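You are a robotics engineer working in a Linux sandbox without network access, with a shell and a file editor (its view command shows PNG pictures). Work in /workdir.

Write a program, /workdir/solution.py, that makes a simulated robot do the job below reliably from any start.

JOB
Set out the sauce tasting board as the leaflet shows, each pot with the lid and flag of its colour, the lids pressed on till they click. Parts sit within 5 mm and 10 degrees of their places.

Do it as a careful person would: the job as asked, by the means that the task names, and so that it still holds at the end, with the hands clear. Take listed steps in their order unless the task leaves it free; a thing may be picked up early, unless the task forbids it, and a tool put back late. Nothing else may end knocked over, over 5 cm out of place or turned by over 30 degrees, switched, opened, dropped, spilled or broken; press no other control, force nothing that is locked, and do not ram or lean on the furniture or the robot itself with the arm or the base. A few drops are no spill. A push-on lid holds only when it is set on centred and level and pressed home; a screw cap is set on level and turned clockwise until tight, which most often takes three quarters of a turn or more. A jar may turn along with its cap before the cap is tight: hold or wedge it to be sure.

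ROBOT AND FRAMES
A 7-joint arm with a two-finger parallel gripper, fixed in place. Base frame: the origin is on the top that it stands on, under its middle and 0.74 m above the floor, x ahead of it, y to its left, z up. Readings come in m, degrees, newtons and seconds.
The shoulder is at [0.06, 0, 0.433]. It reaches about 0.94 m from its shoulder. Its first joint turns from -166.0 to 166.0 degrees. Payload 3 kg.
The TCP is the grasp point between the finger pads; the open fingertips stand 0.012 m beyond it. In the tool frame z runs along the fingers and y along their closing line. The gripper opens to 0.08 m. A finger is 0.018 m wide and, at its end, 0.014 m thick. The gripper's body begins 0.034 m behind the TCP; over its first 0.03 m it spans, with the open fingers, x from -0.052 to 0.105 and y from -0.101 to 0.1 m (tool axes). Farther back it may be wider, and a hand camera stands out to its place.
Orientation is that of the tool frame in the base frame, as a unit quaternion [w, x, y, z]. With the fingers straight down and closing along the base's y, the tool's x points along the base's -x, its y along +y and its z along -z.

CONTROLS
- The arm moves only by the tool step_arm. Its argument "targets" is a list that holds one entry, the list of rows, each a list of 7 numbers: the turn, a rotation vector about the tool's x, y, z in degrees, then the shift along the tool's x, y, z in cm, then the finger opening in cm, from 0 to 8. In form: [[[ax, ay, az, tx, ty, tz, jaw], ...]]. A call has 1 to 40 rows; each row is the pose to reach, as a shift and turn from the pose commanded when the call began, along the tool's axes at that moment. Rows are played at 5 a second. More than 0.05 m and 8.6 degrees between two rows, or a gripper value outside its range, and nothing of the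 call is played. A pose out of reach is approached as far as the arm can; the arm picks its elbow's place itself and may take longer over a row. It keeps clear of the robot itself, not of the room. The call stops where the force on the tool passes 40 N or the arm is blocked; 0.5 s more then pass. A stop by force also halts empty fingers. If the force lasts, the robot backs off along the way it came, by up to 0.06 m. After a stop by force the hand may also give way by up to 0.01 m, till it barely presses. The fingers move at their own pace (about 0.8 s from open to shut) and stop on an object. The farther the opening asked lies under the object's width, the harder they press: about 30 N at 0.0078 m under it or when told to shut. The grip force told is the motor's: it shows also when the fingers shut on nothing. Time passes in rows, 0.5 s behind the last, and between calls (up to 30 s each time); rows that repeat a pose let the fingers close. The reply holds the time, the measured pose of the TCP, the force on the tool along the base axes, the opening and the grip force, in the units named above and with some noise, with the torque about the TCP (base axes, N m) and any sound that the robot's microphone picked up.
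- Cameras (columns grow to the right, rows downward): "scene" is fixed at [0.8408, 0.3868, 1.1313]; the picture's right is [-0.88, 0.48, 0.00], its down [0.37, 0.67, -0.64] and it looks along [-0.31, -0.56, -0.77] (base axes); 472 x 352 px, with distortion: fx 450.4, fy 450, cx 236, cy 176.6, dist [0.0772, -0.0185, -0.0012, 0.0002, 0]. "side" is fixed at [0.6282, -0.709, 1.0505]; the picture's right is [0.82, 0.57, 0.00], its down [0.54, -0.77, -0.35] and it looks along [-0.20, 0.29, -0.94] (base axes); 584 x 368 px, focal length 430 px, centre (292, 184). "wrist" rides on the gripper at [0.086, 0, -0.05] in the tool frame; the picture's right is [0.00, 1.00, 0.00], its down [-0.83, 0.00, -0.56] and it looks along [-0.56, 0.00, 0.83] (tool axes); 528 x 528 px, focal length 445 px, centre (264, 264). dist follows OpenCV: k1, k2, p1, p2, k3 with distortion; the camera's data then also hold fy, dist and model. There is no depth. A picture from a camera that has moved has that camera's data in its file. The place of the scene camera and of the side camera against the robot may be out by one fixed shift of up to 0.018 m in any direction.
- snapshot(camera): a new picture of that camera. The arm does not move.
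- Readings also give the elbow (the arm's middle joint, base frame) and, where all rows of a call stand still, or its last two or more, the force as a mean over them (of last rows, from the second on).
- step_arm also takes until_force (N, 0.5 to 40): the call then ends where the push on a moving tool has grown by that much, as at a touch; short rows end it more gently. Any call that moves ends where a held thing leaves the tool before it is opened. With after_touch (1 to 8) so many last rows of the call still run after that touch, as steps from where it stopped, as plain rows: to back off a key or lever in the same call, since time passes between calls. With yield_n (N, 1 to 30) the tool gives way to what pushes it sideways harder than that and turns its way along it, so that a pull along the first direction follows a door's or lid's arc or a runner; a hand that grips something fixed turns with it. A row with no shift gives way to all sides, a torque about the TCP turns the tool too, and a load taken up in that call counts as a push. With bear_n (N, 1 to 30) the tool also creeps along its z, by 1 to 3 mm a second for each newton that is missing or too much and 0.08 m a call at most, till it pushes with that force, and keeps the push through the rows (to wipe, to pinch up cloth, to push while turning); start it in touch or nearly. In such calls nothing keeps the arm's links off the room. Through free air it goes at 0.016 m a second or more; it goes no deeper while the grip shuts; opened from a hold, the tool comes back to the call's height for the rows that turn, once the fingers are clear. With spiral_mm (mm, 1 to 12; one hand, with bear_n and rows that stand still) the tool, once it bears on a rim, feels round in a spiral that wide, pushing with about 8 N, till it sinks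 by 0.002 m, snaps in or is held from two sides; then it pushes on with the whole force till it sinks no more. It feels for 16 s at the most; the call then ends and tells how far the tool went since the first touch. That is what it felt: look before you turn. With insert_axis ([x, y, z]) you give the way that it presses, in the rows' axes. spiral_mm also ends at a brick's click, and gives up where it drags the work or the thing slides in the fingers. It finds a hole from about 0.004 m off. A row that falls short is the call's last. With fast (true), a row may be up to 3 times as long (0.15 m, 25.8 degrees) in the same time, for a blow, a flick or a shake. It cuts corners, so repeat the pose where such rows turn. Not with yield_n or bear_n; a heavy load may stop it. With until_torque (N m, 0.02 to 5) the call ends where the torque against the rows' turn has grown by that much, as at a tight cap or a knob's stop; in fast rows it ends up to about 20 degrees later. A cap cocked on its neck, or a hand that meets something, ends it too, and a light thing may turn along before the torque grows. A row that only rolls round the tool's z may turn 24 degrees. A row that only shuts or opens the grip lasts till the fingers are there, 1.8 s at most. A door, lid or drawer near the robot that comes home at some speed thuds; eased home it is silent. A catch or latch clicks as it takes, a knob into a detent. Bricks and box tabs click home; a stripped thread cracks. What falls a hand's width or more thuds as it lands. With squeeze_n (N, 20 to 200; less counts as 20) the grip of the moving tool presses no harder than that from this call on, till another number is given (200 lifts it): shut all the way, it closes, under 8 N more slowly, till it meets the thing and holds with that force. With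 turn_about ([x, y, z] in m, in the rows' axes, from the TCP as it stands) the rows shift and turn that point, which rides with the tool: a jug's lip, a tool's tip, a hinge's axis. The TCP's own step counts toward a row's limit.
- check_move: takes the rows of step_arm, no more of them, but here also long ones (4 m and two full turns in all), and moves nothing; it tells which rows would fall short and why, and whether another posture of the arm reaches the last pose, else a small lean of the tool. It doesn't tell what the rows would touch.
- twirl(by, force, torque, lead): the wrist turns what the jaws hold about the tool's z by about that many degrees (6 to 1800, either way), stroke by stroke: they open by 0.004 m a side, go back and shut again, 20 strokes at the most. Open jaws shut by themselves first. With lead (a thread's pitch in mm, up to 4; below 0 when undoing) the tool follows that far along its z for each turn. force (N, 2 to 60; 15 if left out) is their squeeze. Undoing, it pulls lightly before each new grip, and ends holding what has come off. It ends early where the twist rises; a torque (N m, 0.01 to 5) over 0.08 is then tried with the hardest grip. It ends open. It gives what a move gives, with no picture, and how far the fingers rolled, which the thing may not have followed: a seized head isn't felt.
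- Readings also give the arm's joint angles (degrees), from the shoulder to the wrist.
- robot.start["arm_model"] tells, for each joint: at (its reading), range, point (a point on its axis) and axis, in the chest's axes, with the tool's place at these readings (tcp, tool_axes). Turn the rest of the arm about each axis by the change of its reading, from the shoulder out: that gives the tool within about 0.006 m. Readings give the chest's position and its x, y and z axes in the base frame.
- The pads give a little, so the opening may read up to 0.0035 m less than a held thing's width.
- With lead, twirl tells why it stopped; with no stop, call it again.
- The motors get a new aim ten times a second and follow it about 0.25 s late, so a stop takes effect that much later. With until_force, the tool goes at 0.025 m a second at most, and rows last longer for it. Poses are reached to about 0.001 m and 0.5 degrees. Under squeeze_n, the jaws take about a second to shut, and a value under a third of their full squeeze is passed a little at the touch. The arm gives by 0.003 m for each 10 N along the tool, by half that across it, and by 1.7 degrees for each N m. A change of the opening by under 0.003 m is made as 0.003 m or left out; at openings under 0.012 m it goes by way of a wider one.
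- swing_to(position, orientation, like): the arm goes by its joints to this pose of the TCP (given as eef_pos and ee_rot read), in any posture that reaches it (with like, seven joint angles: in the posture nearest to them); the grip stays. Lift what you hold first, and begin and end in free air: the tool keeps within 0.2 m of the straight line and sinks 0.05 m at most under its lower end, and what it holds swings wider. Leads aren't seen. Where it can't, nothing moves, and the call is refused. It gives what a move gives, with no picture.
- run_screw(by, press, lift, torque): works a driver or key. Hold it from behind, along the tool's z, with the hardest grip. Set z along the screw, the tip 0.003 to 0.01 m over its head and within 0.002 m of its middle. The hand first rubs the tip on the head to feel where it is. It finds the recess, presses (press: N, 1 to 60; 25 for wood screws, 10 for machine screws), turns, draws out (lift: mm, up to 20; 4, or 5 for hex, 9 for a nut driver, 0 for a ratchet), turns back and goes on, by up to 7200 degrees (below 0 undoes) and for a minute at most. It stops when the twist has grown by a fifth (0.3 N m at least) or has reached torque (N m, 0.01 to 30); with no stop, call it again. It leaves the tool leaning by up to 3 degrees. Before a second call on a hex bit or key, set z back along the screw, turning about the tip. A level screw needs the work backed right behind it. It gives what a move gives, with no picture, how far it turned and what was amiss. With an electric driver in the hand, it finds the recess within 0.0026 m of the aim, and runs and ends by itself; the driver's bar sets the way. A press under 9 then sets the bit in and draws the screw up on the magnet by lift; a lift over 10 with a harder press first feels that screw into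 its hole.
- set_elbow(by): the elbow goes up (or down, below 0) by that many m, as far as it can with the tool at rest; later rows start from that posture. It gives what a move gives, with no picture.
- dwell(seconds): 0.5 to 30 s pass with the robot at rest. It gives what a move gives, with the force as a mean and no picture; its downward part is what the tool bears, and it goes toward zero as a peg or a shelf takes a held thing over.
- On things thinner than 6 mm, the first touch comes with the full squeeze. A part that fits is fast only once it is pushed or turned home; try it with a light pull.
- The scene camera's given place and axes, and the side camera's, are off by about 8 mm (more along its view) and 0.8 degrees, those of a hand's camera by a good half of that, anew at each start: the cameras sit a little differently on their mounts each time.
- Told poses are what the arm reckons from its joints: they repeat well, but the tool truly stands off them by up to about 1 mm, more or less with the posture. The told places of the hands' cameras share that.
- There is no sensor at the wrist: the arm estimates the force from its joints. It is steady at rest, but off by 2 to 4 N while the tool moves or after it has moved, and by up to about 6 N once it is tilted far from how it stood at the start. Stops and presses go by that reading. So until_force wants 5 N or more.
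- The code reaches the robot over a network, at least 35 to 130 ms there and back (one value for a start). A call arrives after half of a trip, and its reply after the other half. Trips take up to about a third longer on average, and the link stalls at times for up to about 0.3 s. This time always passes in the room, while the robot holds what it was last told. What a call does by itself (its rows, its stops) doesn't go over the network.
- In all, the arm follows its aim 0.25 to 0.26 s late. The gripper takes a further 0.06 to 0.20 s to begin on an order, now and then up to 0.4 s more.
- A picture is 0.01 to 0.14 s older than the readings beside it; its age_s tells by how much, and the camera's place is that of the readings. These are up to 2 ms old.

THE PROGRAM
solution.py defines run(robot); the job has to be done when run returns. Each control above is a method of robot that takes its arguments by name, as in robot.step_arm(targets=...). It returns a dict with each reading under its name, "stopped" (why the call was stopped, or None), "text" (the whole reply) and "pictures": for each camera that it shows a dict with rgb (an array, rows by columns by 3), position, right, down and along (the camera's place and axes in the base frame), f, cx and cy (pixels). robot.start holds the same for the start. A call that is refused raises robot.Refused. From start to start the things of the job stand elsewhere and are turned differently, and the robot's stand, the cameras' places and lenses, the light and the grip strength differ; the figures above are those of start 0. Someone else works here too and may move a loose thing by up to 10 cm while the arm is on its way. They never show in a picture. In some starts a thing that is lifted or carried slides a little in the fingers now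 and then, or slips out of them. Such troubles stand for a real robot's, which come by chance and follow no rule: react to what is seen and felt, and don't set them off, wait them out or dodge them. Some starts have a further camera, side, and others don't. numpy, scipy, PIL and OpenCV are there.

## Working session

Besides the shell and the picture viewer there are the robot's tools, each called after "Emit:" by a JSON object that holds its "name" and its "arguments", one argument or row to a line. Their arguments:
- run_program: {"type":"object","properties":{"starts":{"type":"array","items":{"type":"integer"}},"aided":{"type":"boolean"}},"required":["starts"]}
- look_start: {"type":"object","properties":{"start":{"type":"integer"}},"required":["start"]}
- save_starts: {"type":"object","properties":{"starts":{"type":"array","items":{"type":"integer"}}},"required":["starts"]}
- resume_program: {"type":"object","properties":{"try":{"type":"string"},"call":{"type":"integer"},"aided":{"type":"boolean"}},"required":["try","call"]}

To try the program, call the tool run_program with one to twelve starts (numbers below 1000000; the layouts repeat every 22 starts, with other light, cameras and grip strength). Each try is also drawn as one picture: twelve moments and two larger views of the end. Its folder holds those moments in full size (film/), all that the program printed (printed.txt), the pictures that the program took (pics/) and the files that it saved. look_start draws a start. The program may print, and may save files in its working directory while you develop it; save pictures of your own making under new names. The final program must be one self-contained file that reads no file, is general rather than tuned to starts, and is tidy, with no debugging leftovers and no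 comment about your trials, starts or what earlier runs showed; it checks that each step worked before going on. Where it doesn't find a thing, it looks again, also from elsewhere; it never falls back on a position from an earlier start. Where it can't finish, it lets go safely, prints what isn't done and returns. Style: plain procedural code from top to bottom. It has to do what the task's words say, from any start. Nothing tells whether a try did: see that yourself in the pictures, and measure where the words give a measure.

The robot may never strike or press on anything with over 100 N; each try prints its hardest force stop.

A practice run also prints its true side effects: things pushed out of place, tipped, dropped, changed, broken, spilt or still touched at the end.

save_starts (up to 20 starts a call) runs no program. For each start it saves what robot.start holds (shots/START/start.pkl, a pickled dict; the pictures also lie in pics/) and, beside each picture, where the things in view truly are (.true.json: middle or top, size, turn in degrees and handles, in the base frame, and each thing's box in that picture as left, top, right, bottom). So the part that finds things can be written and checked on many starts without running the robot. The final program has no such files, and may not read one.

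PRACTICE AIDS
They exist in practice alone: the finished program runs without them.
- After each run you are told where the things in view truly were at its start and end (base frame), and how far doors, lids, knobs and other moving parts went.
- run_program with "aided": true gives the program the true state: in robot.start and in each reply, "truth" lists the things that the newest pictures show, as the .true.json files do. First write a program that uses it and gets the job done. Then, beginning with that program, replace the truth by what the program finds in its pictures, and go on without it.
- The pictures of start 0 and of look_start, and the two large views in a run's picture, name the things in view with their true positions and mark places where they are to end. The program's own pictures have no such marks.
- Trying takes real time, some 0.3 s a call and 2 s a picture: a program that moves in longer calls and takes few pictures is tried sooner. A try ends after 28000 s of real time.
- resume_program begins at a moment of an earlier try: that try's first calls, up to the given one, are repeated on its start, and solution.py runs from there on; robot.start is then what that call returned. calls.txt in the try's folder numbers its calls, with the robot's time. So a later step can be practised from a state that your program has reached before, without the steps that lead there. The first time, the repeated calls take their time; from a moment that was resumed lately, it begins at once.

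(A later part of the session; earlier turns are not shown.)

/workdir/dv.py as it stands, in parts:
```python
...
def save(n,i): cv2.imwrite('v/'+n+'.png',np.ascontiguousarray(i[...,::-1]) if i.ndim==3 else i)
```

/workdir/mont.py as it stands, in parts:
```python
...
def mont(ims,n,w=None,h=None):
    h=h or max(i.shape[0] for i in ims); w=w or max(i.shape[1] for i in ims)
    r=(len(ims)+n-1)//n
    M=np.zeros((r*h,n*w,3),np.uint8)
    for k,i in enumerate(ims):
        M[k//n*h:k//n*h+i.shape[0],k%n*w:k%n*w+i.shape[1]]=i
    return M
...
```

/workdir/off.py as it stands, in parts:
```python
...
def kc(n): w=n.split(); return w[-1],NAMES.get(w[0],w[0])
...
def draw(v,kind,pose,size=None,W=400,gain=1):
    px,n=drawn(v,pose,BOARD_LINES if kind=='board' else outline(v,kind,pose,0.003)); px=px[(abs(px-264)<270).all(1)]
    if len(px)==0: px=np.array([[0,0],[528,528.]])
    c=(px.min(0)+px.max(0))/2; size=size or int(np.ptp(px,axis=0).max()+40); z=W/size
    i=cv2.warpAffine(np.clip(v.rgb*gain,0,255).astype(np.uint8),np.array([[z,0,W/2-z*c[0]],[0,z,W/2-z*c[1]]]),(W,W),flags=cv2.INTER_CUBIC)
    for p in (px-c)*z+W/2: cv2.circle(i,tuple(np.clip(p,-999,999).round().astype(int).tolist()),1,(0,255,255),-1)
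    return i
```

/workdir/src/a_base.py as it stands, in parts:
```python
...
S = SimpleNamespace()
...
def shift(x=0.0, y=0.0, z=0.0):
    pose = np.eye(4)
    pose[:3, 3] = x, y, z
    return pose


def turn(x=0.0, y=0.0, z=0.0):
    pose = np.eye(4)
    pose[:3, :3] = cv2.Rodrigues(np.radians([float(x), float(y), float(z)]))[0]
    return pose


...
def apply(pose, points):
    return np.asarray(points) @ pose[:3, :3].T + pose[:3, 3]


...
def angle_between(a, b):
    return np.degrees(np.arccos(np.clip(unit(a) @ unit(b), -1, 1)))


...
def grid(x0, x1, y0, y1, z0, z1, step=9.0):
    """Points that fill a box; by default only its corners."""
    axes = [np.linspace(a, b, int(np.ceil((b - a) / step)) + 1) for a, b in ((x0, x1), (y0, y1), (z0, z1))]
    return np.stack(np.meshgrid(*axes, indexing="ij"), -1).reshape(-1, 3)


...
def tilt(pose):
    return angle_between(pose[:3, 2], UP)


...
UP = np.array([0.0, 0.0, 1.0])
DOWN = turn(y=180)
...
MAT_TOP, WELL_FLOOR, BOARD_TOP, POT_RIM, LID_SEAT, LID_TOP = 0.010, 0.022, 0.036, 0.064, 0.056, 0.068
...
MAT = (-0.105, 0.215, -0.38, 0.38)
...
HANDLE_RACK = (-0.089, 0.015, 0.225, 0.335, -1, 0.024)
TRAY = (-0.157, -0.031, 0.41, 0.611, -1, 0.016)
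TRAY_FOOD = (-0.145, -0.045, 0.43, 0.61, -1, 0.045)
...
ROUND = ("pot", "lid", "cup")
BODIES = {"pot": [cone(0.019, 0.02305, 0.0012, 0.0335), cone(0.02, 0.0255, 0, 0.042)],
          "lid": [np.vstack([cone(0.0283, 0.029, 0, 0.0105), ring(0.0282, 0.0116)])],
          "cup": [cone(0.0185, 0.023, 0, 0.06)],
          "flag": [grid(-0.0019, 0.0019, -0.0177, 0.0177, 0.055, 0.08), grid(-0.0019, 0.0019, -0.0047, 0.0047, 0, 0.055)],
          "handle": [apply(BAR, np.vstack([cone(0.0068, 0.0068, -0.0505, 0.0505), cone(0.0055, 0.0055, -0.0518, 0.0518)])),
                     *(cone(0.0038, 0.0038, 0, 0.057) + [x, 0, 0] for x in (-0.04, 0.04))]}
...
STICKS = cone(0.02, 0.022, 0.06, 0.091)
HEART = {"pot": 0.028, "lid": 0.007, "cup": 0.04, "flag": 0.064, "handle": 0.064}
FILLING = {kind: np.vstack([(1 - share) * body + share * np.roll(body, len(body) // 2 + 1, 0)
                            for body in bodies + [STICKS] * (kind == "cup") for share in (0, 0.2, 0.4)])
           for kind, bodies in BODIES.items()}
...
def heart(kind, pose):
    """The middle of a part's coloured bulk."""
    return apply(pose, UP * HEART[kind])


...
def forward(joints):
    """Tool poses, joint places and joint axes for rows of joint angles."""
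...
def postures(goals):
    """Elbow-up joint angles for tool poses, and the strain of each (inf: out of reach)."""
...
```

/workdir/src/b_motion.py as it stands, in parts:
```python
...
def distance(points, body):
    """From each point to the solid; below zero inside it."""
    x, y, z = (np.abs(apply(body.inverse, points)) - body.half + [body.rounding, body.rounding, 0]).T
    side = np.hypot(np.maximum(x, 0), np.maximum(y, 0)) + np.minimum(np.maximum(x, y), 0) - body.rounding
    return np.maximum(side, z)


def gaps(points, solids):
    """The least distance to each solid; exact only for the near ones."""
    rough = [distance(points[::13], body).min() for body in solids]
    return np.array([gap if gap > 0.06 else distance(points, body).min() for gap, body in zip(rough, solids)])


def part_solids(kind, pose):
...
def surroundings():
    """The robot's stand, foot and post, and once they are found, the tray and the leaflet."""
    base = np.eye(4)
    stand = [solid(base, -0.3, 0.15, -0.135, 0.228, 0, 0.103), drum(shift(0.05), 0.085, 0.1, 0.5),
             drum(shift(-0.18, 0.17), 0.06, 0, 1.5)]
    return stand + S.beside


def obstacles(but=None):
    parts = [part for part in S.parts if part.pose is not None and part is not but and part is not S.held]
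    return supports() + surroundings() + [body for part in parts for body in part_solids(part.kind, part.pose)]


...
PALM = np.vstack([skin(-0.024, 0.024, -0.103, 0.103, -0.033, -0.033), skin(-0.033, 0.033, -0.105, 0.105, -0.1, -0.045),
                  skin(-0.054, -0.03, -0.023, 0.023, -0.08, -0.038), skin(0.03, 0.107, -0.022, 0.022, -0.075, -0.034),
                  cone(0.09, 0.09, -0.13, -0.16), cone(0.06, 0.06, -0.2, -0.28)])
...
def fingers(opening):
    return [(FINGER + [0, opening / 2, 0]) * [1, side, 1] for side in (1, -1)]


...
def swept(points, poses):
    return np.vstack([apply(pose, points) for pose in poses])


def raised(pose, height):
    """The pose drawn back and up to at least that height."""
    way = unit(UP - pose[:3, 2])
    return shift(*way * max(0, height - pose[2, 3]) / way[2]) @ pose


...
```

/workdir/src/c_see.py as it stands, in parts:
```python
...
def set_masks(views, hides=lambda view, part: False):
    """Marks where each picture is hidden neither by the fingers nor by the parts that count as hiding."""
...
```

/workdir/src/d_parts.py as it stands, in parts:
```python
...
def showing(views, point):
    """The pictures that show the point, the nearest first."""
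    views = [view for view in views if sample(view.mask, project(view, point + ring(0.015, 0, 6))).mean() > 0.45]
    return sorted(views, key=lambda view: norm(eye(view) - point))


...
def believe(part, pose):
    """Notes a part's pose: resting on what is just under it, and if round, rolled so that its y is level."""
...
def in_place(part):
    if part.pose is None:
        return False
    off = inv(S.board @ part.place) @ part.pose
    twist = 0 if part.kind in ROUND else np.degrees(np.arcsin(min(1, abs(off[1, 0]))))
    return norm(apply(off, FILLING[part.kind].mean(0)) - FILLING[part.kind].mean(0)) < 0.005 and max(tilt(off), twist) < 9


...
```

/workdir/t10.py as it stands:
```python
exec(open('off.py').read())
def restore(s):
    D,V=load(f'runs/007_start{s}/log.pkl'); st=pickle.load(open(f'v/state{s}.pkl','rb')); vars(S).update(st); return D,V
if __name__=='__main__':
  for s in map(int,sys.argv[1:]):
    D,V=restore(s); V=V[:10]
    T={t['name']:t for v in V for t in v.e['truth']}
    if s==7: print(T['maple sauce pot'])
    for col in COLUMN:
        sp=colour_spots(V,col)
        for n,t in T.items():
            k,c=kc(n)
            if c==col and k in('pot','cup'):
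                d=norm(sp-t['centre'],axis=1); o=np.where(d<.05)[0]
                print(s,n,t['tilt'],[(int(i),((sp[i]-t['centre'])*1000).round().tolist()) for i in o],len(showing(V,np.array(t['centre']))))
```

View /workdir/v/s.png

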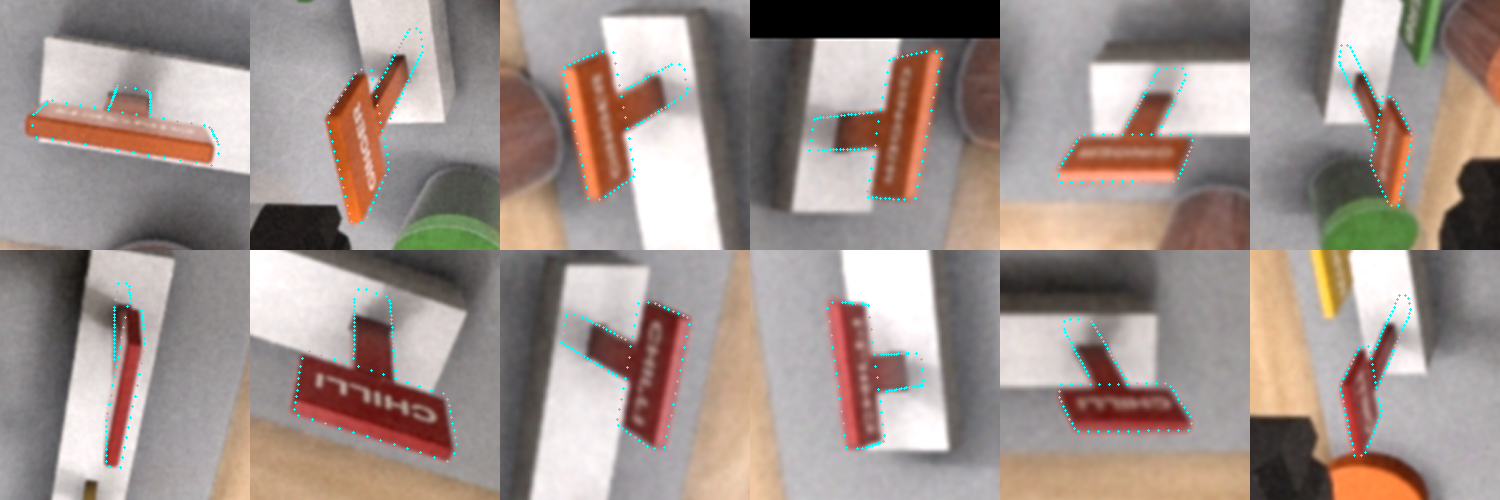

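```bash
cd /workdir && cat > src/f_plan.py <<'E'
# ---------------------------------------------------------------- choosing a grip

def way_to_grip(kind, pivot, lean, width, cost=0.0):
    """The tool leant about its closing line through the pivot, and drawn back until the part clears the palm."""
    pose = pivot @ DOWN @ turn(y=lean)
    back = max(0, -0.03 - apply(inv(pose), FILLING[kind])[:, 2].min()) if kind in ROUND else 0
    if kind == "lid":
        back = 0.012 + (0.009 * abs(pose[2, 0]) - 0.0045) / abs(pose[2, 2])
    return SimpleNamespace(pose=pose @ shift(z=-back), width=width, cost=cost)


def ways_to_grip(kind):
    leans = (0, -15, 15, -30, 30, -42, 42, -54, 54, -66, 66)
    if kind == "pot":
        return [way_to_grip(kind, shift(z=z), lean, 0.051, cost) for z, cost in ((0.034, 0), (0.043, 1)) for lean in leans] + [
            way_to_grip(kind, shift(z=0.034), lean, 0.051, 2) for lean in (-85, 85, -105, 105, -125, 125)]
    if kind == "cup":
        return [way_to_grip(kind, shift(z=0.057), lean, 0.046) for lean in leans] + [
            way_to_grip(kind, shift(z=0.045), lean, 0.046, 2) for lean in (-85, 85, -105, 105, -120, 120, -135, 135)]
    if kind == "lid":
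        return [way_to_grip(kind, shift(z=0.006), lean, 0.058, abs(lean) / 15) for lean in (0, -10, 10, -20, 20, -32, 32)]
    if kind == "flag":
        return [way_to_grip(kind, shift(z=0.069) @ turn(z=90), lean, 0.004) for lean in leans]
    return [way_to_grip(kind, shift(z=0.064) @ turn(x=roll), lean, 0.013) for roll in leans for lean in (0, -12, 12, -24, 24)]


def crowding(tool, joints, opening, solids):
    """The cost of nearness to things, for the hand there and on its way in and out; inf if it would touch."""
    lifted = shift(z=0.05) @ tool
    stops = [tool, tool @ shift(z=-0.03), tool @ shift(z=-0.06), shift(z=0.025) @ tool, lifted, raised(lifted, 0.17)]
    tips = gaps(swept(np.vstack(fingers(opening)), stops[:2]), solids)
    if tips.min() < 0:
        return np.inf
    elbow, wrist = forward(joints[None])[1][0, [3, 5]]
    palm = min(gaps(swept(PALM, stops), solids).min(), gaps(np.linspace(wrist, elbow, 40), S.beside).min() - 0.05)
    if palm < 0.002:
        return np.inf
    return 4 * max(0, 1 - tips[2:].min() / 0.005) ** 2 + 4 * max(0, 1 - palm / 0.016) ** 2


def best_tool(tools, costs, joints, opening, solids, bound):
    """The least cost with crowding added, if under the bound, and that tool's index."""
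    best = (np.inf, None)
    for k in np.argsort(costs):
        if costs[k] >= min(bound, best[0]):
            break
        best = min(best, (costs[k] + crowding(tools[k], joints[k], opening, solids), k), key=first_item)
    return best


def plan_transfer(part, source, target):
    """The easiest way to take the part from one pose to another, or None."""
    spins = np.array([turn(z=angle) for angle in range(0, 360, 15 if part.kind in ROUND else 180)])
    ways, solids = ways_to_grip(part.kind), obstacles(but=part)
    tools = np.array([[end @ spins @ way.pose for end in (source, target)] for way in ways])
    leans = np.degrees(np.arccos(np.clip(-tools[..., 2, 2], -1, 1)))
    usable = (leans < 70) & (tools[..., 2, 0] > -0.6) & (np.abs(tools[..., 2, 1]) < 0.75)
    costs, joints = np.full(leans.shape, np.inf), np.zeros(leans.shape + (7,))
    if usable.any():
        joints[usable], costs[usable] = postures(tools[usable])
    costs = 3 * costs + (leans / 40) ** 2 + (3 * tools[..., 2, 1]) ** 2 + (joints[..., 6] / 200) ** 2
    least, plan, bound = costs.min(2), None, np.inf
    for k in np.argsort(least.sum(1) + [way.cost for way in ways]):
        way = ways[k]
        pick, i = best_tool(tools[k, 0], costs[k, 0], joints[k, 0], way.width + 0.013, solids, bound - way.cost - min(least[k, 1], 1e9))
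        if i is None:
            continue
        put, j = best_tool(tools[k, 1], costs[k, 1] + ((joints[k, 1, :, 6] - joints[k, 0, i, 6]) / 200) ** 2, joints[k, 1],
                           way.width + 0.01, solids, bound - way.cost - pick)
        if way.cost + pick + put < bound:
            bound = way.cost + pick + put
            plan = SimpleNamespace(grip=spins[i] @ way.pose, width=way.width, target=target @ spins[j] @ inv(spins[i]), cost=bound)
    return plan


def free_spots(part):
    """Three roomy spots on the mat that lie well within reach."""
    spots = apply(S.station, grid(MAT[0] + 0.05, MAT[1] - 0.05, MAT[2] + 0.05, MAT[3] - 0.05, MAT_TOP, MAT_TOP, 0.01))
    room = np.min([distance(spots + 0.008 * UP, body) for body in obstacles(but=part)[2:]], axis=0)
    merit = np.where(room > 0.035, room - 0.2 * np.abs(norm(spots[:, :2] - [0.06, 0], axis=1) - 0.48), -np.inf)
    best = []
    while len(best) < 3 and merit.max() > -np.inf:
        best.append(spots[merit.argmax()])
        merit[norm(spots - best[-1], axis=1) < 0.07] = -np.inf
    return best


def plan_move(part):
    """A plan that takes the part to its place, or else to a spot on the mat from where that can be done."""
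    place = S.board @ part.place
    plan = plan_transfer(part, part.pose, place)
    if plan:
        plan.final = True
        return plan
    attitudes = [np.eye(4)] * (part.kind in ROUND)
    attitudes += [turn(z=heading) @ LYING[part.kind] for heading in range(0, 360, 30) if part.kind in LYING]
    for spot in free_spots(part):
        plans = []
        for attitude in attitudes:
            points = apply(attitude, FILLING[part.kind])
            stop = shift(*spot - [*(points.min(0) + points.max(0))[:2] / 2, points[:, 2].min()]) @ attitude
            clear = gaps(apply(stop, FILLING[part.kind]), obstacles(but=part)[2:]).min() > 0.008
            onward = clear and plan_transfer(part, stop, place)
            plan = onward and plan_transfer(part, part.pose, stop)
            if plan:
                plan.final = False
                plans.append((plan.cost + onward.cost, plan))
        if plans:
            return min(plans, key=first_item)[1]
    return None


E
python3 - <<'E'
p='/workdir/src/a_base.py'; s=open(p).read()
s=s.replace('''HEART = {''','''LYING = {"pot": turn(y=82.5), "cup": turn(y=85.7), "flag": turn(y=90), "handle": turn(x=92.5)}
HEART = {''')
open(p,'w').write(s)
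E
cat > t13.py <<'E'
__name__='x'; exec(open('t10.py').read())
for s in map(int,sys.argv[1:]):
    D,V=restore(s); o=[]; t0=time.time()
    for p in S.parts:
        for n in range(2):
            pl=plan_move(p)
            if not pl: o.append(f'{p.colour[0]}{p.kind} NONE'); break
            a,b=p.pose@pl.grip,pl.target@pl.grip
            o.append(f"{p.colour[0]}{p.kind[0].upper()}{'' if pl.final else '*PARK*'} {pl.cost:.1f}({180-tilt(a):.0f},{180-tilt(b):.0f})"); believe(p,pl.target)
            if pl.final: break
    print(s,' '.join(o),f'{time.time()-t0:.0f}s')
E
(timeout 570 python3 -u t13.py 0 1 2 4 5 6 > o1.txt 2>&1 &  timeout 570 python3 -u t13.py 7 8 9 10 11 12 > o2.txt 2>&1; wait); cat o1.txt o2.txt
```

```text
0 yP 0.0(0,0) oP 0.4(15,15) rP 0.9(22,0) gP 0.0(0,0) yL 0.0(0,0) oL 1.6(18,0) rL 1.2(20,0) gL 0.3(14,0) yF 0.1(0,0) oF 0.1(0,0) rF 0.1(0,0) gF 0.1(0,0) gC*PARK* 4.3(21,19) gC 5.7(56,30) oC 0.1(0,0) bH 3.6(24,24) bH 3.3(24,24) 5s
1 ypot NONE oP 0.0(0,0) rP 1.1(21,0) gP 1.1(15,15) yL 2.4(20,20) oL 0.2(14,0) rL 0.0(0,0) gL 0.2(12,0) yF 0.1(0,0) oF 0.1(0,0) rF 0.1(0,0) gF 0.1(0,0) gC 0.1(0,0) oC 0.1(0,0) bH 3.6(24,24) bH 3.3(24,24) 18s
2 yP 0.3(15,15) oP 0.1(0,0) rP 0.8(9,15) gP 2.5(9,30) yL 2.0(0,0) oL 0.1(0,0) rL 1.2(10,10) gL 0.0(0,0) yF 0.1(0,0) oF 0.1(0,0) rF 0.1(0,0) gF 0.1(0,0) gC 0.1(0,0) oC 0.1(0,0) bH 3.3(24,24) bH 3.4(24,24) 3s
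4 yP 2.0(30,30) oP 0.3(15,15) rP 1.2(21,0) gP 0.9(34,15) yL 1.6(0,0) oL 0.3(21,0) rL 2.4(20,20) gL 0.1(15,0) yF 0.1(0,0) oF 0.1(0,0) rF 0.1(0,0) gF 0.1(0,0) gC 0.1(0,0) oC*PARK* 4.0(23,66) oC 0.1(0,0) bH 2.6(24,24) bH 2.9(12,12) 5s
5 yP 2.2(30,30) oP 0.0(0,0) rP 2.1(15,15) gP 1.7(15,15) yL 2.5(10,10) oL 0.5(0,0) rL 1.0(15,0) gL 0.1(14,0) yF 0.1(0,0) oF 0.1(0,0) rF 0.1(0,0) gF 0.1(0,0) gC 0.1(0,0) oC 0.1(0,0) bH 3.4(24,24) bH 3.4(24,24) 3s
6 yP 2.8(21,30) oP 0.4(19,0) rP 0.6(24,0) gP 0.0(0,0) yL 2.0(0,0) oL 1.5(14,0) rL 1.3(10,10) gL 0.0(0,0) yF 0.1(0,0) oF 0.1(0,0) rF 0.1(0,0) gF 0.1(0,0) gC 0.1(0,0) oC 0.1(0,0) bH 3.6(24,24) bH 3.3(24,24) 2s
7 yP 0.3(15,15) oP 1.2(8,15) rP 0.9(15,15) gP 0.1(0,0) yL 2.5(20,20) oL 0.0(0,0) rL 0.7(21,0) gL 0.0(0,0) yF 0.1(0,0) oF 0.1(0,0) rF 0.1(0,0) gF 0.1(0,0) gcup NONE oC 0.1(0,0) bH 3.3(24,24) bH 3.5(24,24) 10s
8 ypot NONE oP 0.0(0,0) rP 0.0(0,0) gP 0.4(0,0) yL 2.4(10,10) oL 0.3(21,0) rL 1.6(10,10) gL 0.0(0,0) yF 0.1(0,0) oF 0.1(0,0) rF 0.2(0,0) gF 0.1(0,0) gC 0.5(15,15) oC*PARK* 5.4(35,34) oC 4.4(56,30) bH 2.5(12,12) bH 2.9(12,12) 20s
9 yP 0.3(15,15) oP 1.0(15,15) rP 0.0(0,0) gP 0.6(25,0) yL 1.2(0,0) oL 0.2(16,0) rL 1.9(20,0) gL 0.3(14,0) yF 0.1(0,0) oF 0.1(0,0) rF 0.1(0,0) gF 0.1(0,0) gC*PARK* 3.2(19,19) gC 5.4(56,30) oC 0.1(0,0) bH 3.6(24,24) bH 3.3(24,24) 5s
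10 yP 0.0(0,0) oP 4.6(6,15) rP 0.3(15,15) gP*PARK* 6.0(24,23) gP 7.9(29,54) yL 0.0(0,0) oL 0.1(0,0) rL 0.7(17,0) gL 0.1(12,0) yF 0.1(0,0) oF 0.1(0,0) rF 0.1(0,0) gF 0.1(0,0) gC 0.6(15,15) oC 0.1(0,0) bH 3.6(24,24) bH 3.3(24,24) 11s
11 yP 0.2(0,0) oP 10.9(27,54) rP 1.0(36,15) gP 0.7(21,0) yL 2.4(10,10) oL 0.1(0,0) rL 0.9(10,10) gL 0.2(16,0) yF 0.1(0,0) oF 0.1(0,0) rF 0.1(0,0) gF 0.1(0,0) gC 0.1(0,0) oC 0.1(0,0) bhandle NONE bH 3.2(24,24) 4s
12 yP 0.3(15,15) oP*PARK* 1.2(30,29) oP 6.4(53,30) rP 0.1(5,0) gpot NONE yL 2.0(20,20) oL 0.0(0,0) rlid NONE gL 0.4(16,0) yF 0.1(0,0) oF 0.1(0,0) rF 0.1(0,0) gF 0.1(0,0) gC 0.1(0,0) oC 0.1(0,0) bH 3.4(24,24) bH 3.5(24,24) 20s
```

```bash
cd /workdir && cat > t14.py <<'E'
__name__='x'; exec(open('t10.py').read())
from collections import Counter
def names(but): return ['table','mat','board','frack','hrack','stand','foot','post','tray','food','leaf']+[q.colour[0]+q.kind for q in S.parts if q.pose is not None and q is not but for b in part_solids(q.kind,q.pose)]
def why(p,pose):
    spins=np.array([turn(z=a) for a in range(0,360,15 if p.kind in ROUND else 180)]); sol=obstacles(but=p); N=names(p); R=[]; nr=0
    for k,w in enumerate(ways_to_grip(p.kind)):
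        tools=pose@spins@w.pose; ok=(-tools[:,2,2]>.34)&(tools[:,2,0]>-.6)&(abs(tools[:,2,1])<.75)
        if not ok.any(): continue
        J,st=postures(tools[ok])
        for i,t,j,c in zip(np.where(ok)[0],tools[ok],J,st):
            if c==np.inf: nr+=1; continue
            lifted=shift(z=.05)@t; stops=[t,t@shift(z=-.03),t@shift(z=-.06),shift(z=.025)@t,lifted,raised(lifted,.17)]
            a=gaps(swept(np.vstack(fingers(w.width+.013)),stops[:2]),sol); b=gaps(swept(PALM,stops),sol)
            R.append((min(a.min(),b.min()-.002),f'  way{k} b{angle_between(-w.pose[:3,2],UP):.0f} spin{i} lean{180-tilt(t):.0f} strain{c:.1f} tips {N[a.argmin()]} {a.min()*1e3:.0f} palm {N[b.argmin()]} {b.min()*1e3:.0f}'))
    print(' unreachable',nr,'reachable',len(R)); [print(r[1]) for r in sorted(R,reverse=True)[:4]]
if sys.argv[0]=='t14.py':
  for s,i in ((1,0),(7,12),(8,0),(11,14),(12,3),(12,6)):
    D,V=restore(s); p=S.parts[i]
    for q in S.parts[:i]: q.pose=S.board@q.place
    print(s,p.colour,p.kind,'base',heart(p.kind,p.pose),'station',apply(inv(S.station),heart(p.kind,p.pose))*1000,'axis',(inv(S.station)@p.pose)[:3,2])
    why(p,p.pose); 
    if i==14: why(p,S.board@p.place)
E
timeout 300 python3 -u t14.py
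```

```text
1 yellow pot base [ 0.53 -0.68  0.02] station [ 255.72 -315.35   24.32] axis [1.   0.04 0.08]
 unreachable 124 reachable 11
  way25 b105 spin23 lean25 strain0.1 tips table -1 palm mat 11
  way24 b105 spin11 lean25 strain0.0 tips table -1 palm mat 5
  way27 b125 spin23 lean42 strain0.1 tips table 3 palm gcup -1
  way22 b85 spin10 lean30 strain0.0 tips table -9 palm table 2
7 green cup base [ 0.26 -0.79  0.02] station [ -12.4  -431.06   22.99] axis [ 0.05 -1.    0.  ]
 unreachable 72 reachable 23
  way14 b105 spin1 lean21 strain0.1 tips table -2 palm ocup 11
  way16 b120 spin23 lean33 strain0.0 tips table 4 palm ocup -5
  way16 b120 spin22 lean41 strain0.1 tips table -5 palm table -8
  way14 b105 spin2 lean33 strain0.3 tips table -11 palm table -6
8 yellow pot base [0.74 0.52 0.04] station [ 197.21 -330.28   38.87] axis [-0. -0.  1.]
 unreachable 377 reachable 7
  way17 b42 spin21 lean42 strain1.4 tips gcup 15 palm gcup -7
  way17 b42 spin0 lean42 strain0.2 tips gcup -6 palm gcup -17
  way6 b42 spin0 lean42 strain0.9 tips gcup -6 palm gcup -17
  way6 b42 spin22 lean42 strain0.5 tips gcup 8 palm gcup -19
11 black handle base [0.2  0.14 0.07] station [-37.25 320.27  74.54] axis [ 0. -0.  1.]
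 unreachable 47 reachable 23
  way4 b24 spin0 lean24 strain0.1 tips stand 19 palm stand -0
  way3 b24 spin1 lean24 strain0.1 tips stand 19 palm stand -0
  way22 b32 spin0 lean32 strain0.2 tips stand 19 palm bhandle -2
  way16 b32 spin1 lean32 strain1.7 tips stand 19 palm bhandle -2
 unreachable 12 reachable 58
  way34 b47 spin0 lean47 strain0.0 tips yflag 3 palm mat 21
  way28 b47 spin1 lean47 strain0.1 tips yflag 3 palm mat 21
  way26 b43 spin1 lean43 strain0.0 tips yflag 3 palm mat 26
  way32 b43 spin0 lean43 strain0.0 tips yflag 3 palm mat 26
12 green pot base [ 0.51 -0.73  0.03] station [ 233.81 -373.03   33.25] axis [ 0.35 -0.    0.94]
 unreachable 371 reachable 0
12 red lid base [0.24 0.02 0.02] station [-38.05 382.58  17.63] axis [-0.  0.  1.]
 unreachable 95 reachable 73
  way4 b20 spin0 lean20 strain0.1 tips tray -4 palm stand -3
  way3 b20 spin12 lean20 strain0.1 tips tray -4 palm stand -3
  way6 b32 spin0 lean32 strain0.0 tips food -6 palm food -3
  way5 b32 spin12 lean32 strain0.0 tips food -6 palm food -3
```

```bash
cd /workdir && cat > t9.py <<'E'
__name__='x'; exec(open('t10.py').read())
ims=[]
for s,i in ((12,6),(12,3),(8,0),(11,14)):
    D,V=restore(s); set_masks(V); p=S.parts[i]
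    vs=showing(V[:10],heart(p.kind,p.pose))[:4]
    ims+=([draw(v,p.kind,p.pose,W=380,gain=1.5,size=300) for v in vs]+[np.zeros((380,380,3),np.uint8)]*6)[:4]
    print(s,[ (t['name'],t['centre']) for t in vs[0].e['truth'] if kc(t['name'])==(p.kind,p.colour)])
save('s',mont(ims,4))
print(S.robot.start['arm_model']['range'])
J=np.array([[0,q2,0,q4,0,q6,0] for q2 in (90,) for q4 in range(4,60,1) for q6 in range(-100,120,1)],float)
P=forward(J)[0]; d=norm(P[:,:3,3]-[.06,0,.433],axis=1); print(d.max(),J[d.argmax()])
for z in (.02,.04,.06):
  J=np.array([[0,q2,0,q4,0,q6,0] for q2 in range(80,101) for q4 in range(10,50,1) for q6 in range(-40,80,2)],float)
  P=forward(J)[0]; ok=abs(P[:,2,3]-z)<.002; k=np.where(ok,P[:,0,3],0).argmax(); print(z,P[k,:3,3],J[k],180-tilt(P[k]))
E
python3 t9.py
```

```text
12 [('red pot lid', [0.237, 0.023, 0.017])]
12 [('herb sauce pot', [0.506, -0.733, 0.026])]
8 [('maple sauce pot', [0.74, 0.522, 0.031])]
11 [('board handle', [0.253, 0.084, 0.046]), ('board handle', [0.197, 0.14, 0.046])]
[[-164.0, 164.0], [-99.0, 99.0], [-164.0, 164.0], [6.0, 174.0], [-164.0, 164.0], [-33.0, 179.0], [-209.0, 119.0]]
0.9445281517491684 [ 0. 90.  0. 27.  0. 11.  0.]
0.02 [0.91 0.   0.02] [  0. 100.   0.  29.   0.  10.   0.] 40.99980200629014
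0.04 [0.92 0.   0.04] [ 0. 99.  0. 27.  0. 14.  0.] 39.99980202046166
0.06 [0.93 0.   0.06] [ 0. 98.  0. 28.  0. 10.  0.] 43.99980196646726
```

View /workdir/v/s.png

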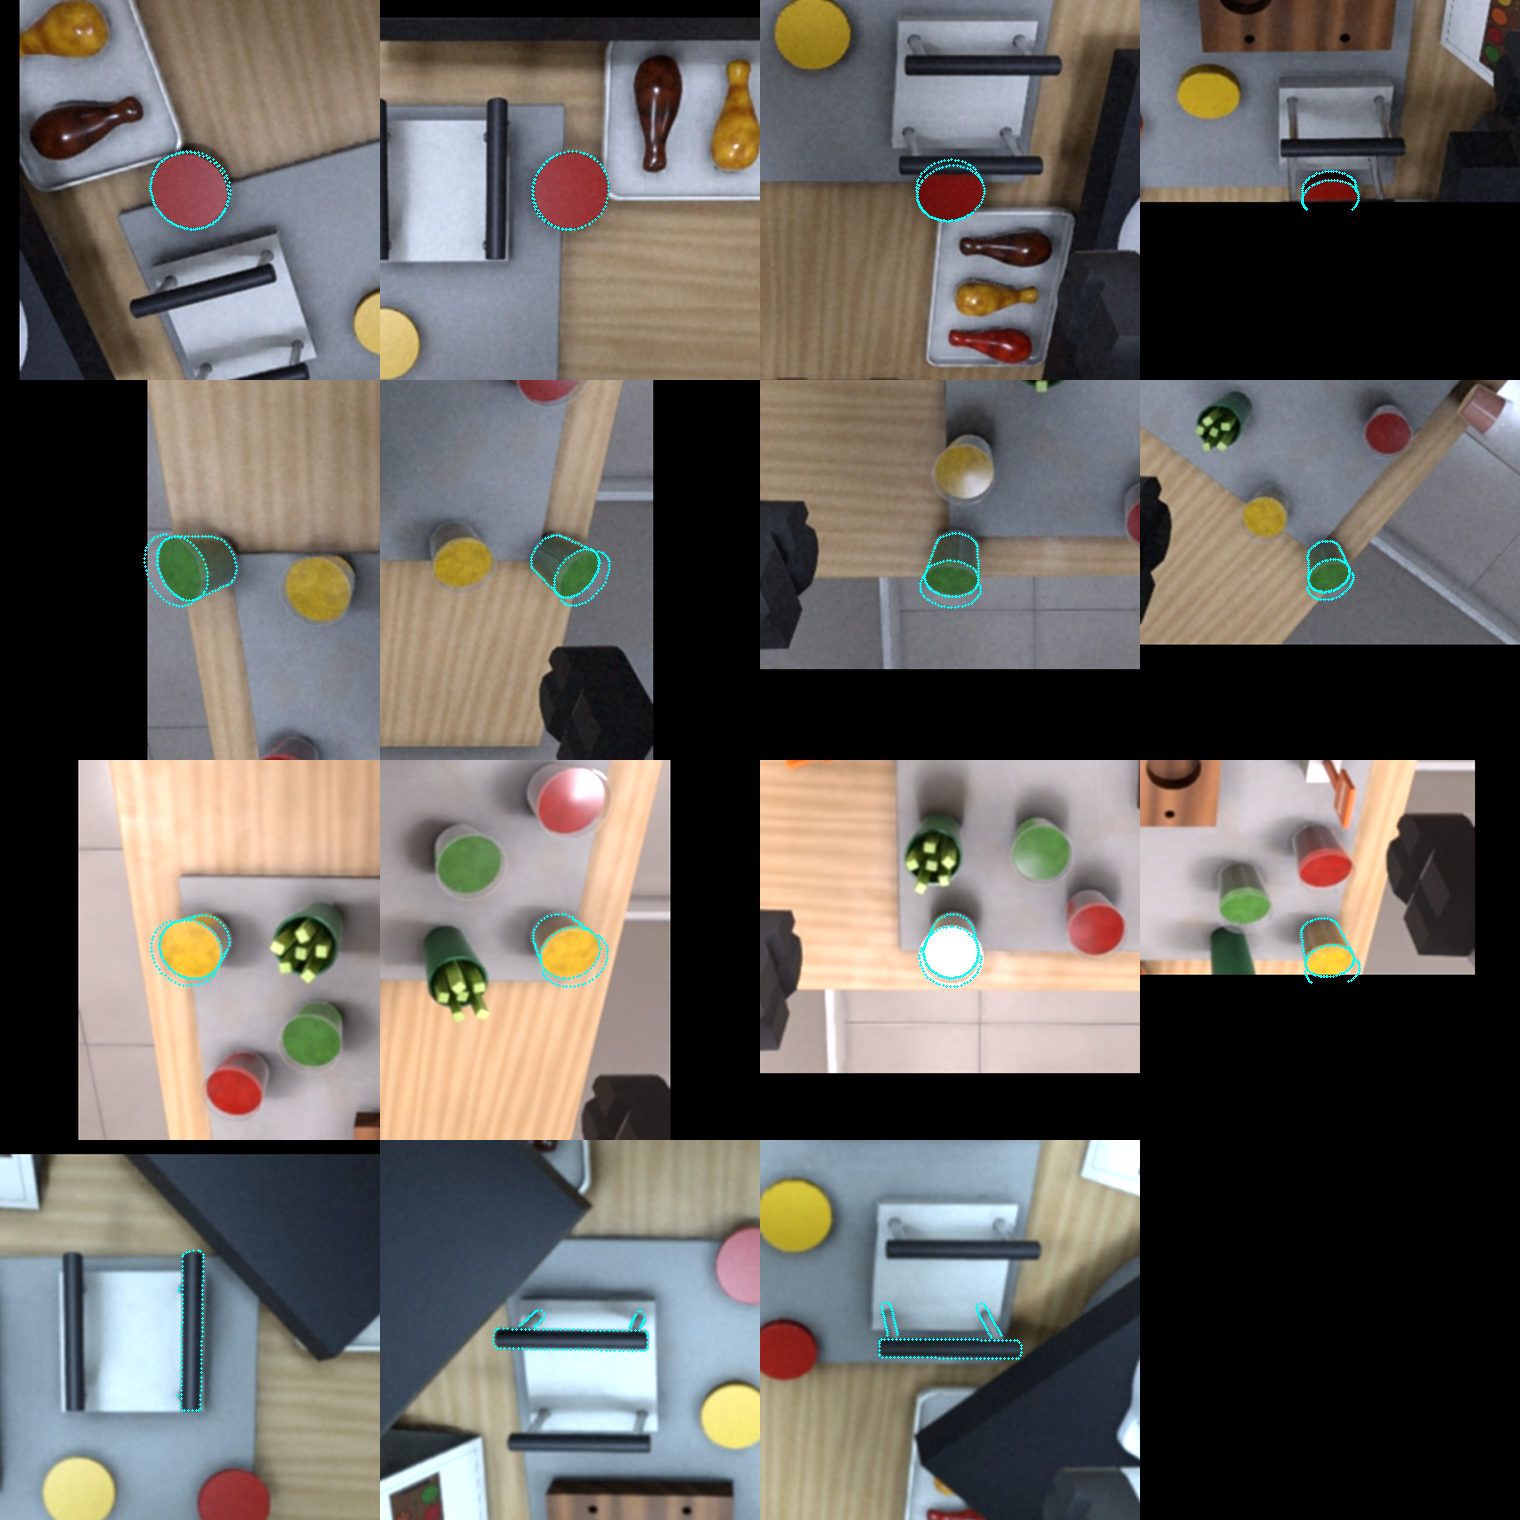

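```bash
cd /workdir && cat > src/f_plan.py <<'E'
# ---------------------------------------------------------------- choosing a grip

def pivots(kind, fine):
    """Where the fingers can close on a part: frame, width, greatest lean, spare depth and cost."""
    if kind == "pot":
        return [(shift(z=0.034), 0.051, 135, 0, 0), (shift(z=0.043), 0.051, 60, 0, 1)] + fine * [
            (shift(z=z), 0.051, 135, 0.006, 2) for z in (0.028, 0.038)]
    if kind == "cup":
        return [(shift(z=0.057), 0.046, 70, 0, 0), (shift(z=0.047), 0.046, 140, 0.002, 1)] + fine * [
            (shift(z=z), 0.046, 150, 0.006, 2) for z in (0.02, 0.032, 0.047)]
    if kind == "lid":
        return [(shift(z=0.006), 0.058, 35, 0, 0)] + fine * [(shift(z=0.009), 0.058, 35, 0, 2)]
    if kind == "flag":
        return [(shift(z=0.069) @ turn(z=90), 0.004, 70, 0, 0)]
    return [(shift(x, 0, 0.064) @ turn(x=roll), 0.013, 25, 0.002, 40 * abs(x))
            for x in [0] + fine * [-0.022, 0.022] for roll in range(-60, 61, 12)]


def ways_to_grip(kind, fine):
    """The tool at each pivot, leant about its closing line and drawn back until the part clears the palm."""
    ways, step = [], 6 if fine else 12
    for pivot, width, most, back, cost in pivots(kind, fine):
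        for lean in step * np.arange(-(most // step), most // step + 1):
            pose = pivot @ DOWN @ turn(y=lean)
            needed = -0.03 - apply(inv(pose), FILLING[kind])[:, 2].min()
            if kind == "lid":
                back = 0.012 + (0.009 * abs(pose[2, 0]) - 0.0045) / abs(pose[2, 2])
            if needed < 0.0095:
                ways.append(SimpleNamespace(pose=pose @ shift(z=-max(back, needed)), width=width, cost=cost, fine=fine,
                                            opening=width + (0.009 if fine and kind in ROUND else 0.013)))
    return ways


def crowding(tool, joints, opening, solids):
    """The cost of nearness to things, for the hand there and on its way in and out; inf if it would touch."""
    lifted = shift(z=0.05) @ tool
    stops = [tool, tool @ shift(z=-0.03), tool @ shift(z=-0.06), shift(z=0.025) @ tool, lifted, raised(lifted, 0.17)]
    tips = gaps(swept(np.vstack(fingers(opening)), stops[:2]), solids)
    if tips.min() < 0:
        return np.inf
    elbow, wrist = forward(joints[None])[1][0, [3, 5]]
    palm = min(gaps(swept(PALM, stops), solids).min(), gaps(np.linspace(wrist, elbow, 66), S.beside).min() - 0.05)
    if palm < 0.001:
        return np.inf
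    return 4 * max(0, 1 - tips[2:].min() / 0.005) ** 2 + 5 * max(0, 1 - palm / 0.016) ** 2


def holds(part, pose, ways):
    """For each way that works with the part at this pose: its cost, the way, and the best spin about the part's axis."""
    step = 180 if part.kind not in ROUND else 6 if ways[0].fine else 15
    spins, solids = np.array([turn(z=angle) for angle in range(0, 360, step)]), obstacles(but=part)
    tools = np.array([pose @ spins @ way.pose for way in ways])
    leans = np.degrees(np.arccos(np.clip(-tools[..., 2, 2], -1, 1)))
    usable = (leans < 70) & (tools[..., 2, 0] > -0.6) & (np.abs(tools[..., 2, 1]) < 0.75)
    strains, joints = np.full(leans.shape, np.inf), np.zeros(leans.shape + (7,))
    if usable.any():
        joints[usable], strains[usable] = postures(tools[usable])
    costs = 3 * strains + (leans / 40) ** 2 + (2 * tools[..., 2, 1]) ** 2 + ((joints[..., 6] + 45) / 300) ** 2
    found = []
    for k, way in enumerate(ways):
        best = (np.inf, way, None)
        for i in np.argsort(costs[k]):
            if costs[k, i] < best[0]:
                cost = costs[k, i] + crowding(tools[k, i], joints[k, i], way.opening, solids)
                best = min(best, (cost, way, spins[i]), key=first_item)
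        found += [best] * (best[2] is not None)
    return found


def plan_transfer(part, picks, target):
    """The easiest of the picks with which the part can be put at the target, or None."""
    puts = holds(part, target, [way for _, way, _ in picks]) if picks else []
    plans = [SimpleNamespace(part=part, way=way, grip=spin @ way.pose, target=target @ last_spin @ inv(spin),
                             cost=way.cost + cost + last_cost, final=False)
             for cost, way, spin in picks for last_cost, last_way, last_spin in puts if last_way is way]
    return cheapest(plans)


def cheapest(plans):
    return min(filter(None, plans), key=lambda plan: plan.cost, default=None)


def free_spots(keep_off):
    """Three roomy spots on the mat that lie well within reach, if possible far from a point."""
    spots = apply(S.station, grid(MAT[0] + 0.04, MAT[1] - 0.05, MAT[2] + 0.04, MAT[3] - 0.04, MAT_TOP, MAT_TOP, 0.01))
    room = np.min([distance(spots + 0.004 * UP, body) for body in obstacles()[2:]], axis=0)
    awkward = 0.2 * np.abs(norm(spots[:, :2] - [0.06, 0], axis=1) - 0.48) + np.maximum(0, 0.18 - norm(spots - keep_off, axis=1))
    merit, best = np.where(room > 0.033, room - awkward, -np.inf), []
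    while len(best) < 3 and merit.max() > -np.inf:
        best.append(spots[merit.argmax()])
        merit[norm(spots - best[-1], axis=1) < 0.07] = -np.inf
    return best


def plan_stopover(part, picks, keep_off):
    """A plan that stands or lays the part on the mat so that it can go to its place from there."""
    upright = [np.eye(4)] * (part.kind in ROUND)
    lying = [turn(z=heading) @ LYING[part.kind] for heading in range(0, 360, 30) if part.kind in LYING]
    for spot in free_spots(keep_off):
        for attitudes in (upright, lying):
            plans = []
            for attitude in attitudes:
                points = apply(attitude, FILLING[part.kind])
                stop = shift(*spot - [*(points.min(0) + points.max(0))[:2] / 2, points[:, 2].min()]) @ attitude
                clear = gaps(apply(stop, FILLING[part.kind]), obstacles(but=part)[2:]).min() > 0.004
                plan = clear and tilt(stop) < tilt(part.pose) + 30 and plan_transfer(part, picks, stop)
                onward = plan and plan_transfer(part, holds(part, stop, ways_to_grip(part.kind, False)), S.board @ part.place)
                if onward:
                    plan.cost += onward.cost + 4
                    plans.append(plan)
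            if plans:
                return cheapest(plans)
    return None


def plan_move(part, fine):
    """A plan that takes the part to its place, or a step nearer to it; None if there is none."""
    picks = holds(part, part.pose, ways_to_grip(part.kind, fine))
    direct = plan_transfer(part, picks, S.board @ part.place)
    if direct:
        direct.final = True
    if direct and direct.cost < 8 or not picks:
        return direct
    return cheapest([direct, plan_stopover(part, picks, np.zeros(3))])


def plan_clearing(part):
    """A plan that sets aside the nearest pot, lid or cup that keeps the hand from the part."""
    centre = heart(part.kind, part.pose)
    loose = [(norm(heart(other.kind, other.pose) - centre), other) for other in S.parts
             if other is not part and other.kind in ROUND and other.pose is not None and not in_place(other)]
    for away, other in sorted(loose, key=first_item):
        plan = away < 0.14 and plan_stopover(other, holds(other, other.pose, ways_to_grip(other.kind, False)), centre)
        if plan:
            return plan
    return None


E
sed -i 's/solid(base, -0.3, 0.15, -0.135, 0.228, 0, 0.103)/solid(base, -0.3, 0.147, -0.135, 0.228, 0, 0.101)/' src/b_motion.py
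sed -i 's/TRAY = (-0.157, -0.031, 0.41, 0.611, -1, 0.016)/TRAY = (-0.157, -0.031, 0.41, 0.611, -1, 0.014)/' src/a_base.py
cat > t13.py <<'E'
__name__='x'; exec(open('t10.py').read())
def dry():
    o=[]
    for kind in BODIES:
        for n in range(10):
            L=[p for p in S.parts if p.kind==kind and not in_place(p) and p.pose is not None]
            if not L: break
            pl=cheapest(plan_move(p,False) for p in L) or cheapest(plan_move(p,True) for p in L) or cheapest(plan_clearing(p) for p in L)
            if not pl: o.append(f'{[p.colour for p in L]}{kind} NONE'); break
            p=pl.part; a,b=p.pose@pl.grip,pl.target@pl.grip
            if pl.cost>3.5 or not pl.final: o.append(f"{p.colour[0]}{p.kind[0].upper()}{'' if pl.final else '*PARK*'}{'FINE'*pl.way.fine} {pl.cost:.1f}({180-tilt(a):.0f},{180-tilt(b):.0f})")
            believe(p,pl.target)
    return ' '.join(o)
if sys.argv[0]=='t13.py':
  for s in map(int,sys.argv[1:]):
    D,V=restore(s); t0=time.time()
    print(s,dry(),f'{time.time()-t0:.0f}s')
E
(timeout 570 python3 -u t13.py 0 1 2 4 5 6 > o1.txt 2>&1 &  timeout 570 python3 -u t13.py 7 8 9 10 11 12 > o2.txt 2>&1; wait); cat o1.txt o2.txt
```

```text
0 gC*PARK* 9.6(12,10) gC 4.0(26,60) bH 3.7(24,24) 25s
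1 yP*PARK*FINE 14.5(25,26) yP*PARK* 7.4(23,60) bH 3.9(24,24) 27s
2 bH 3.8(24,24) bH 3.9(27,27) 19s
4 oC 6.9(27,60) 21s
5 bH 3.7(24,24) bH 3.9(27,27) 20s
6 bH 3.9(24,24) 18s
7 gC*PARK* 9.3(18,22) bH 3.8(24,24) bH 3.9(27,27) 25s
8 yPFINE 11.2(48,48) oC*PARK*FINE 13.2(18,16) oC 6.3(26,60) 25s
9 gC*PARK* 9.9(22,22) gC 4.1(26,60) bH 3.9(24,24) 24s
10 oP 4.8(12,24) gP*PARK* 10.4(27,26) gP 5.2(47,36) bH 3.8(24,24) 27s
11 oP*PARK* 8.6(21,60) bH 3.6(24,24) 26s
12 oP*PARK* 11.0(24,23) oP 6.1(47,36) gPFINE 6.7(37,48) ['red']lid NONE bH 3.8(24,24) bH 3.9(27,27) 32s
```

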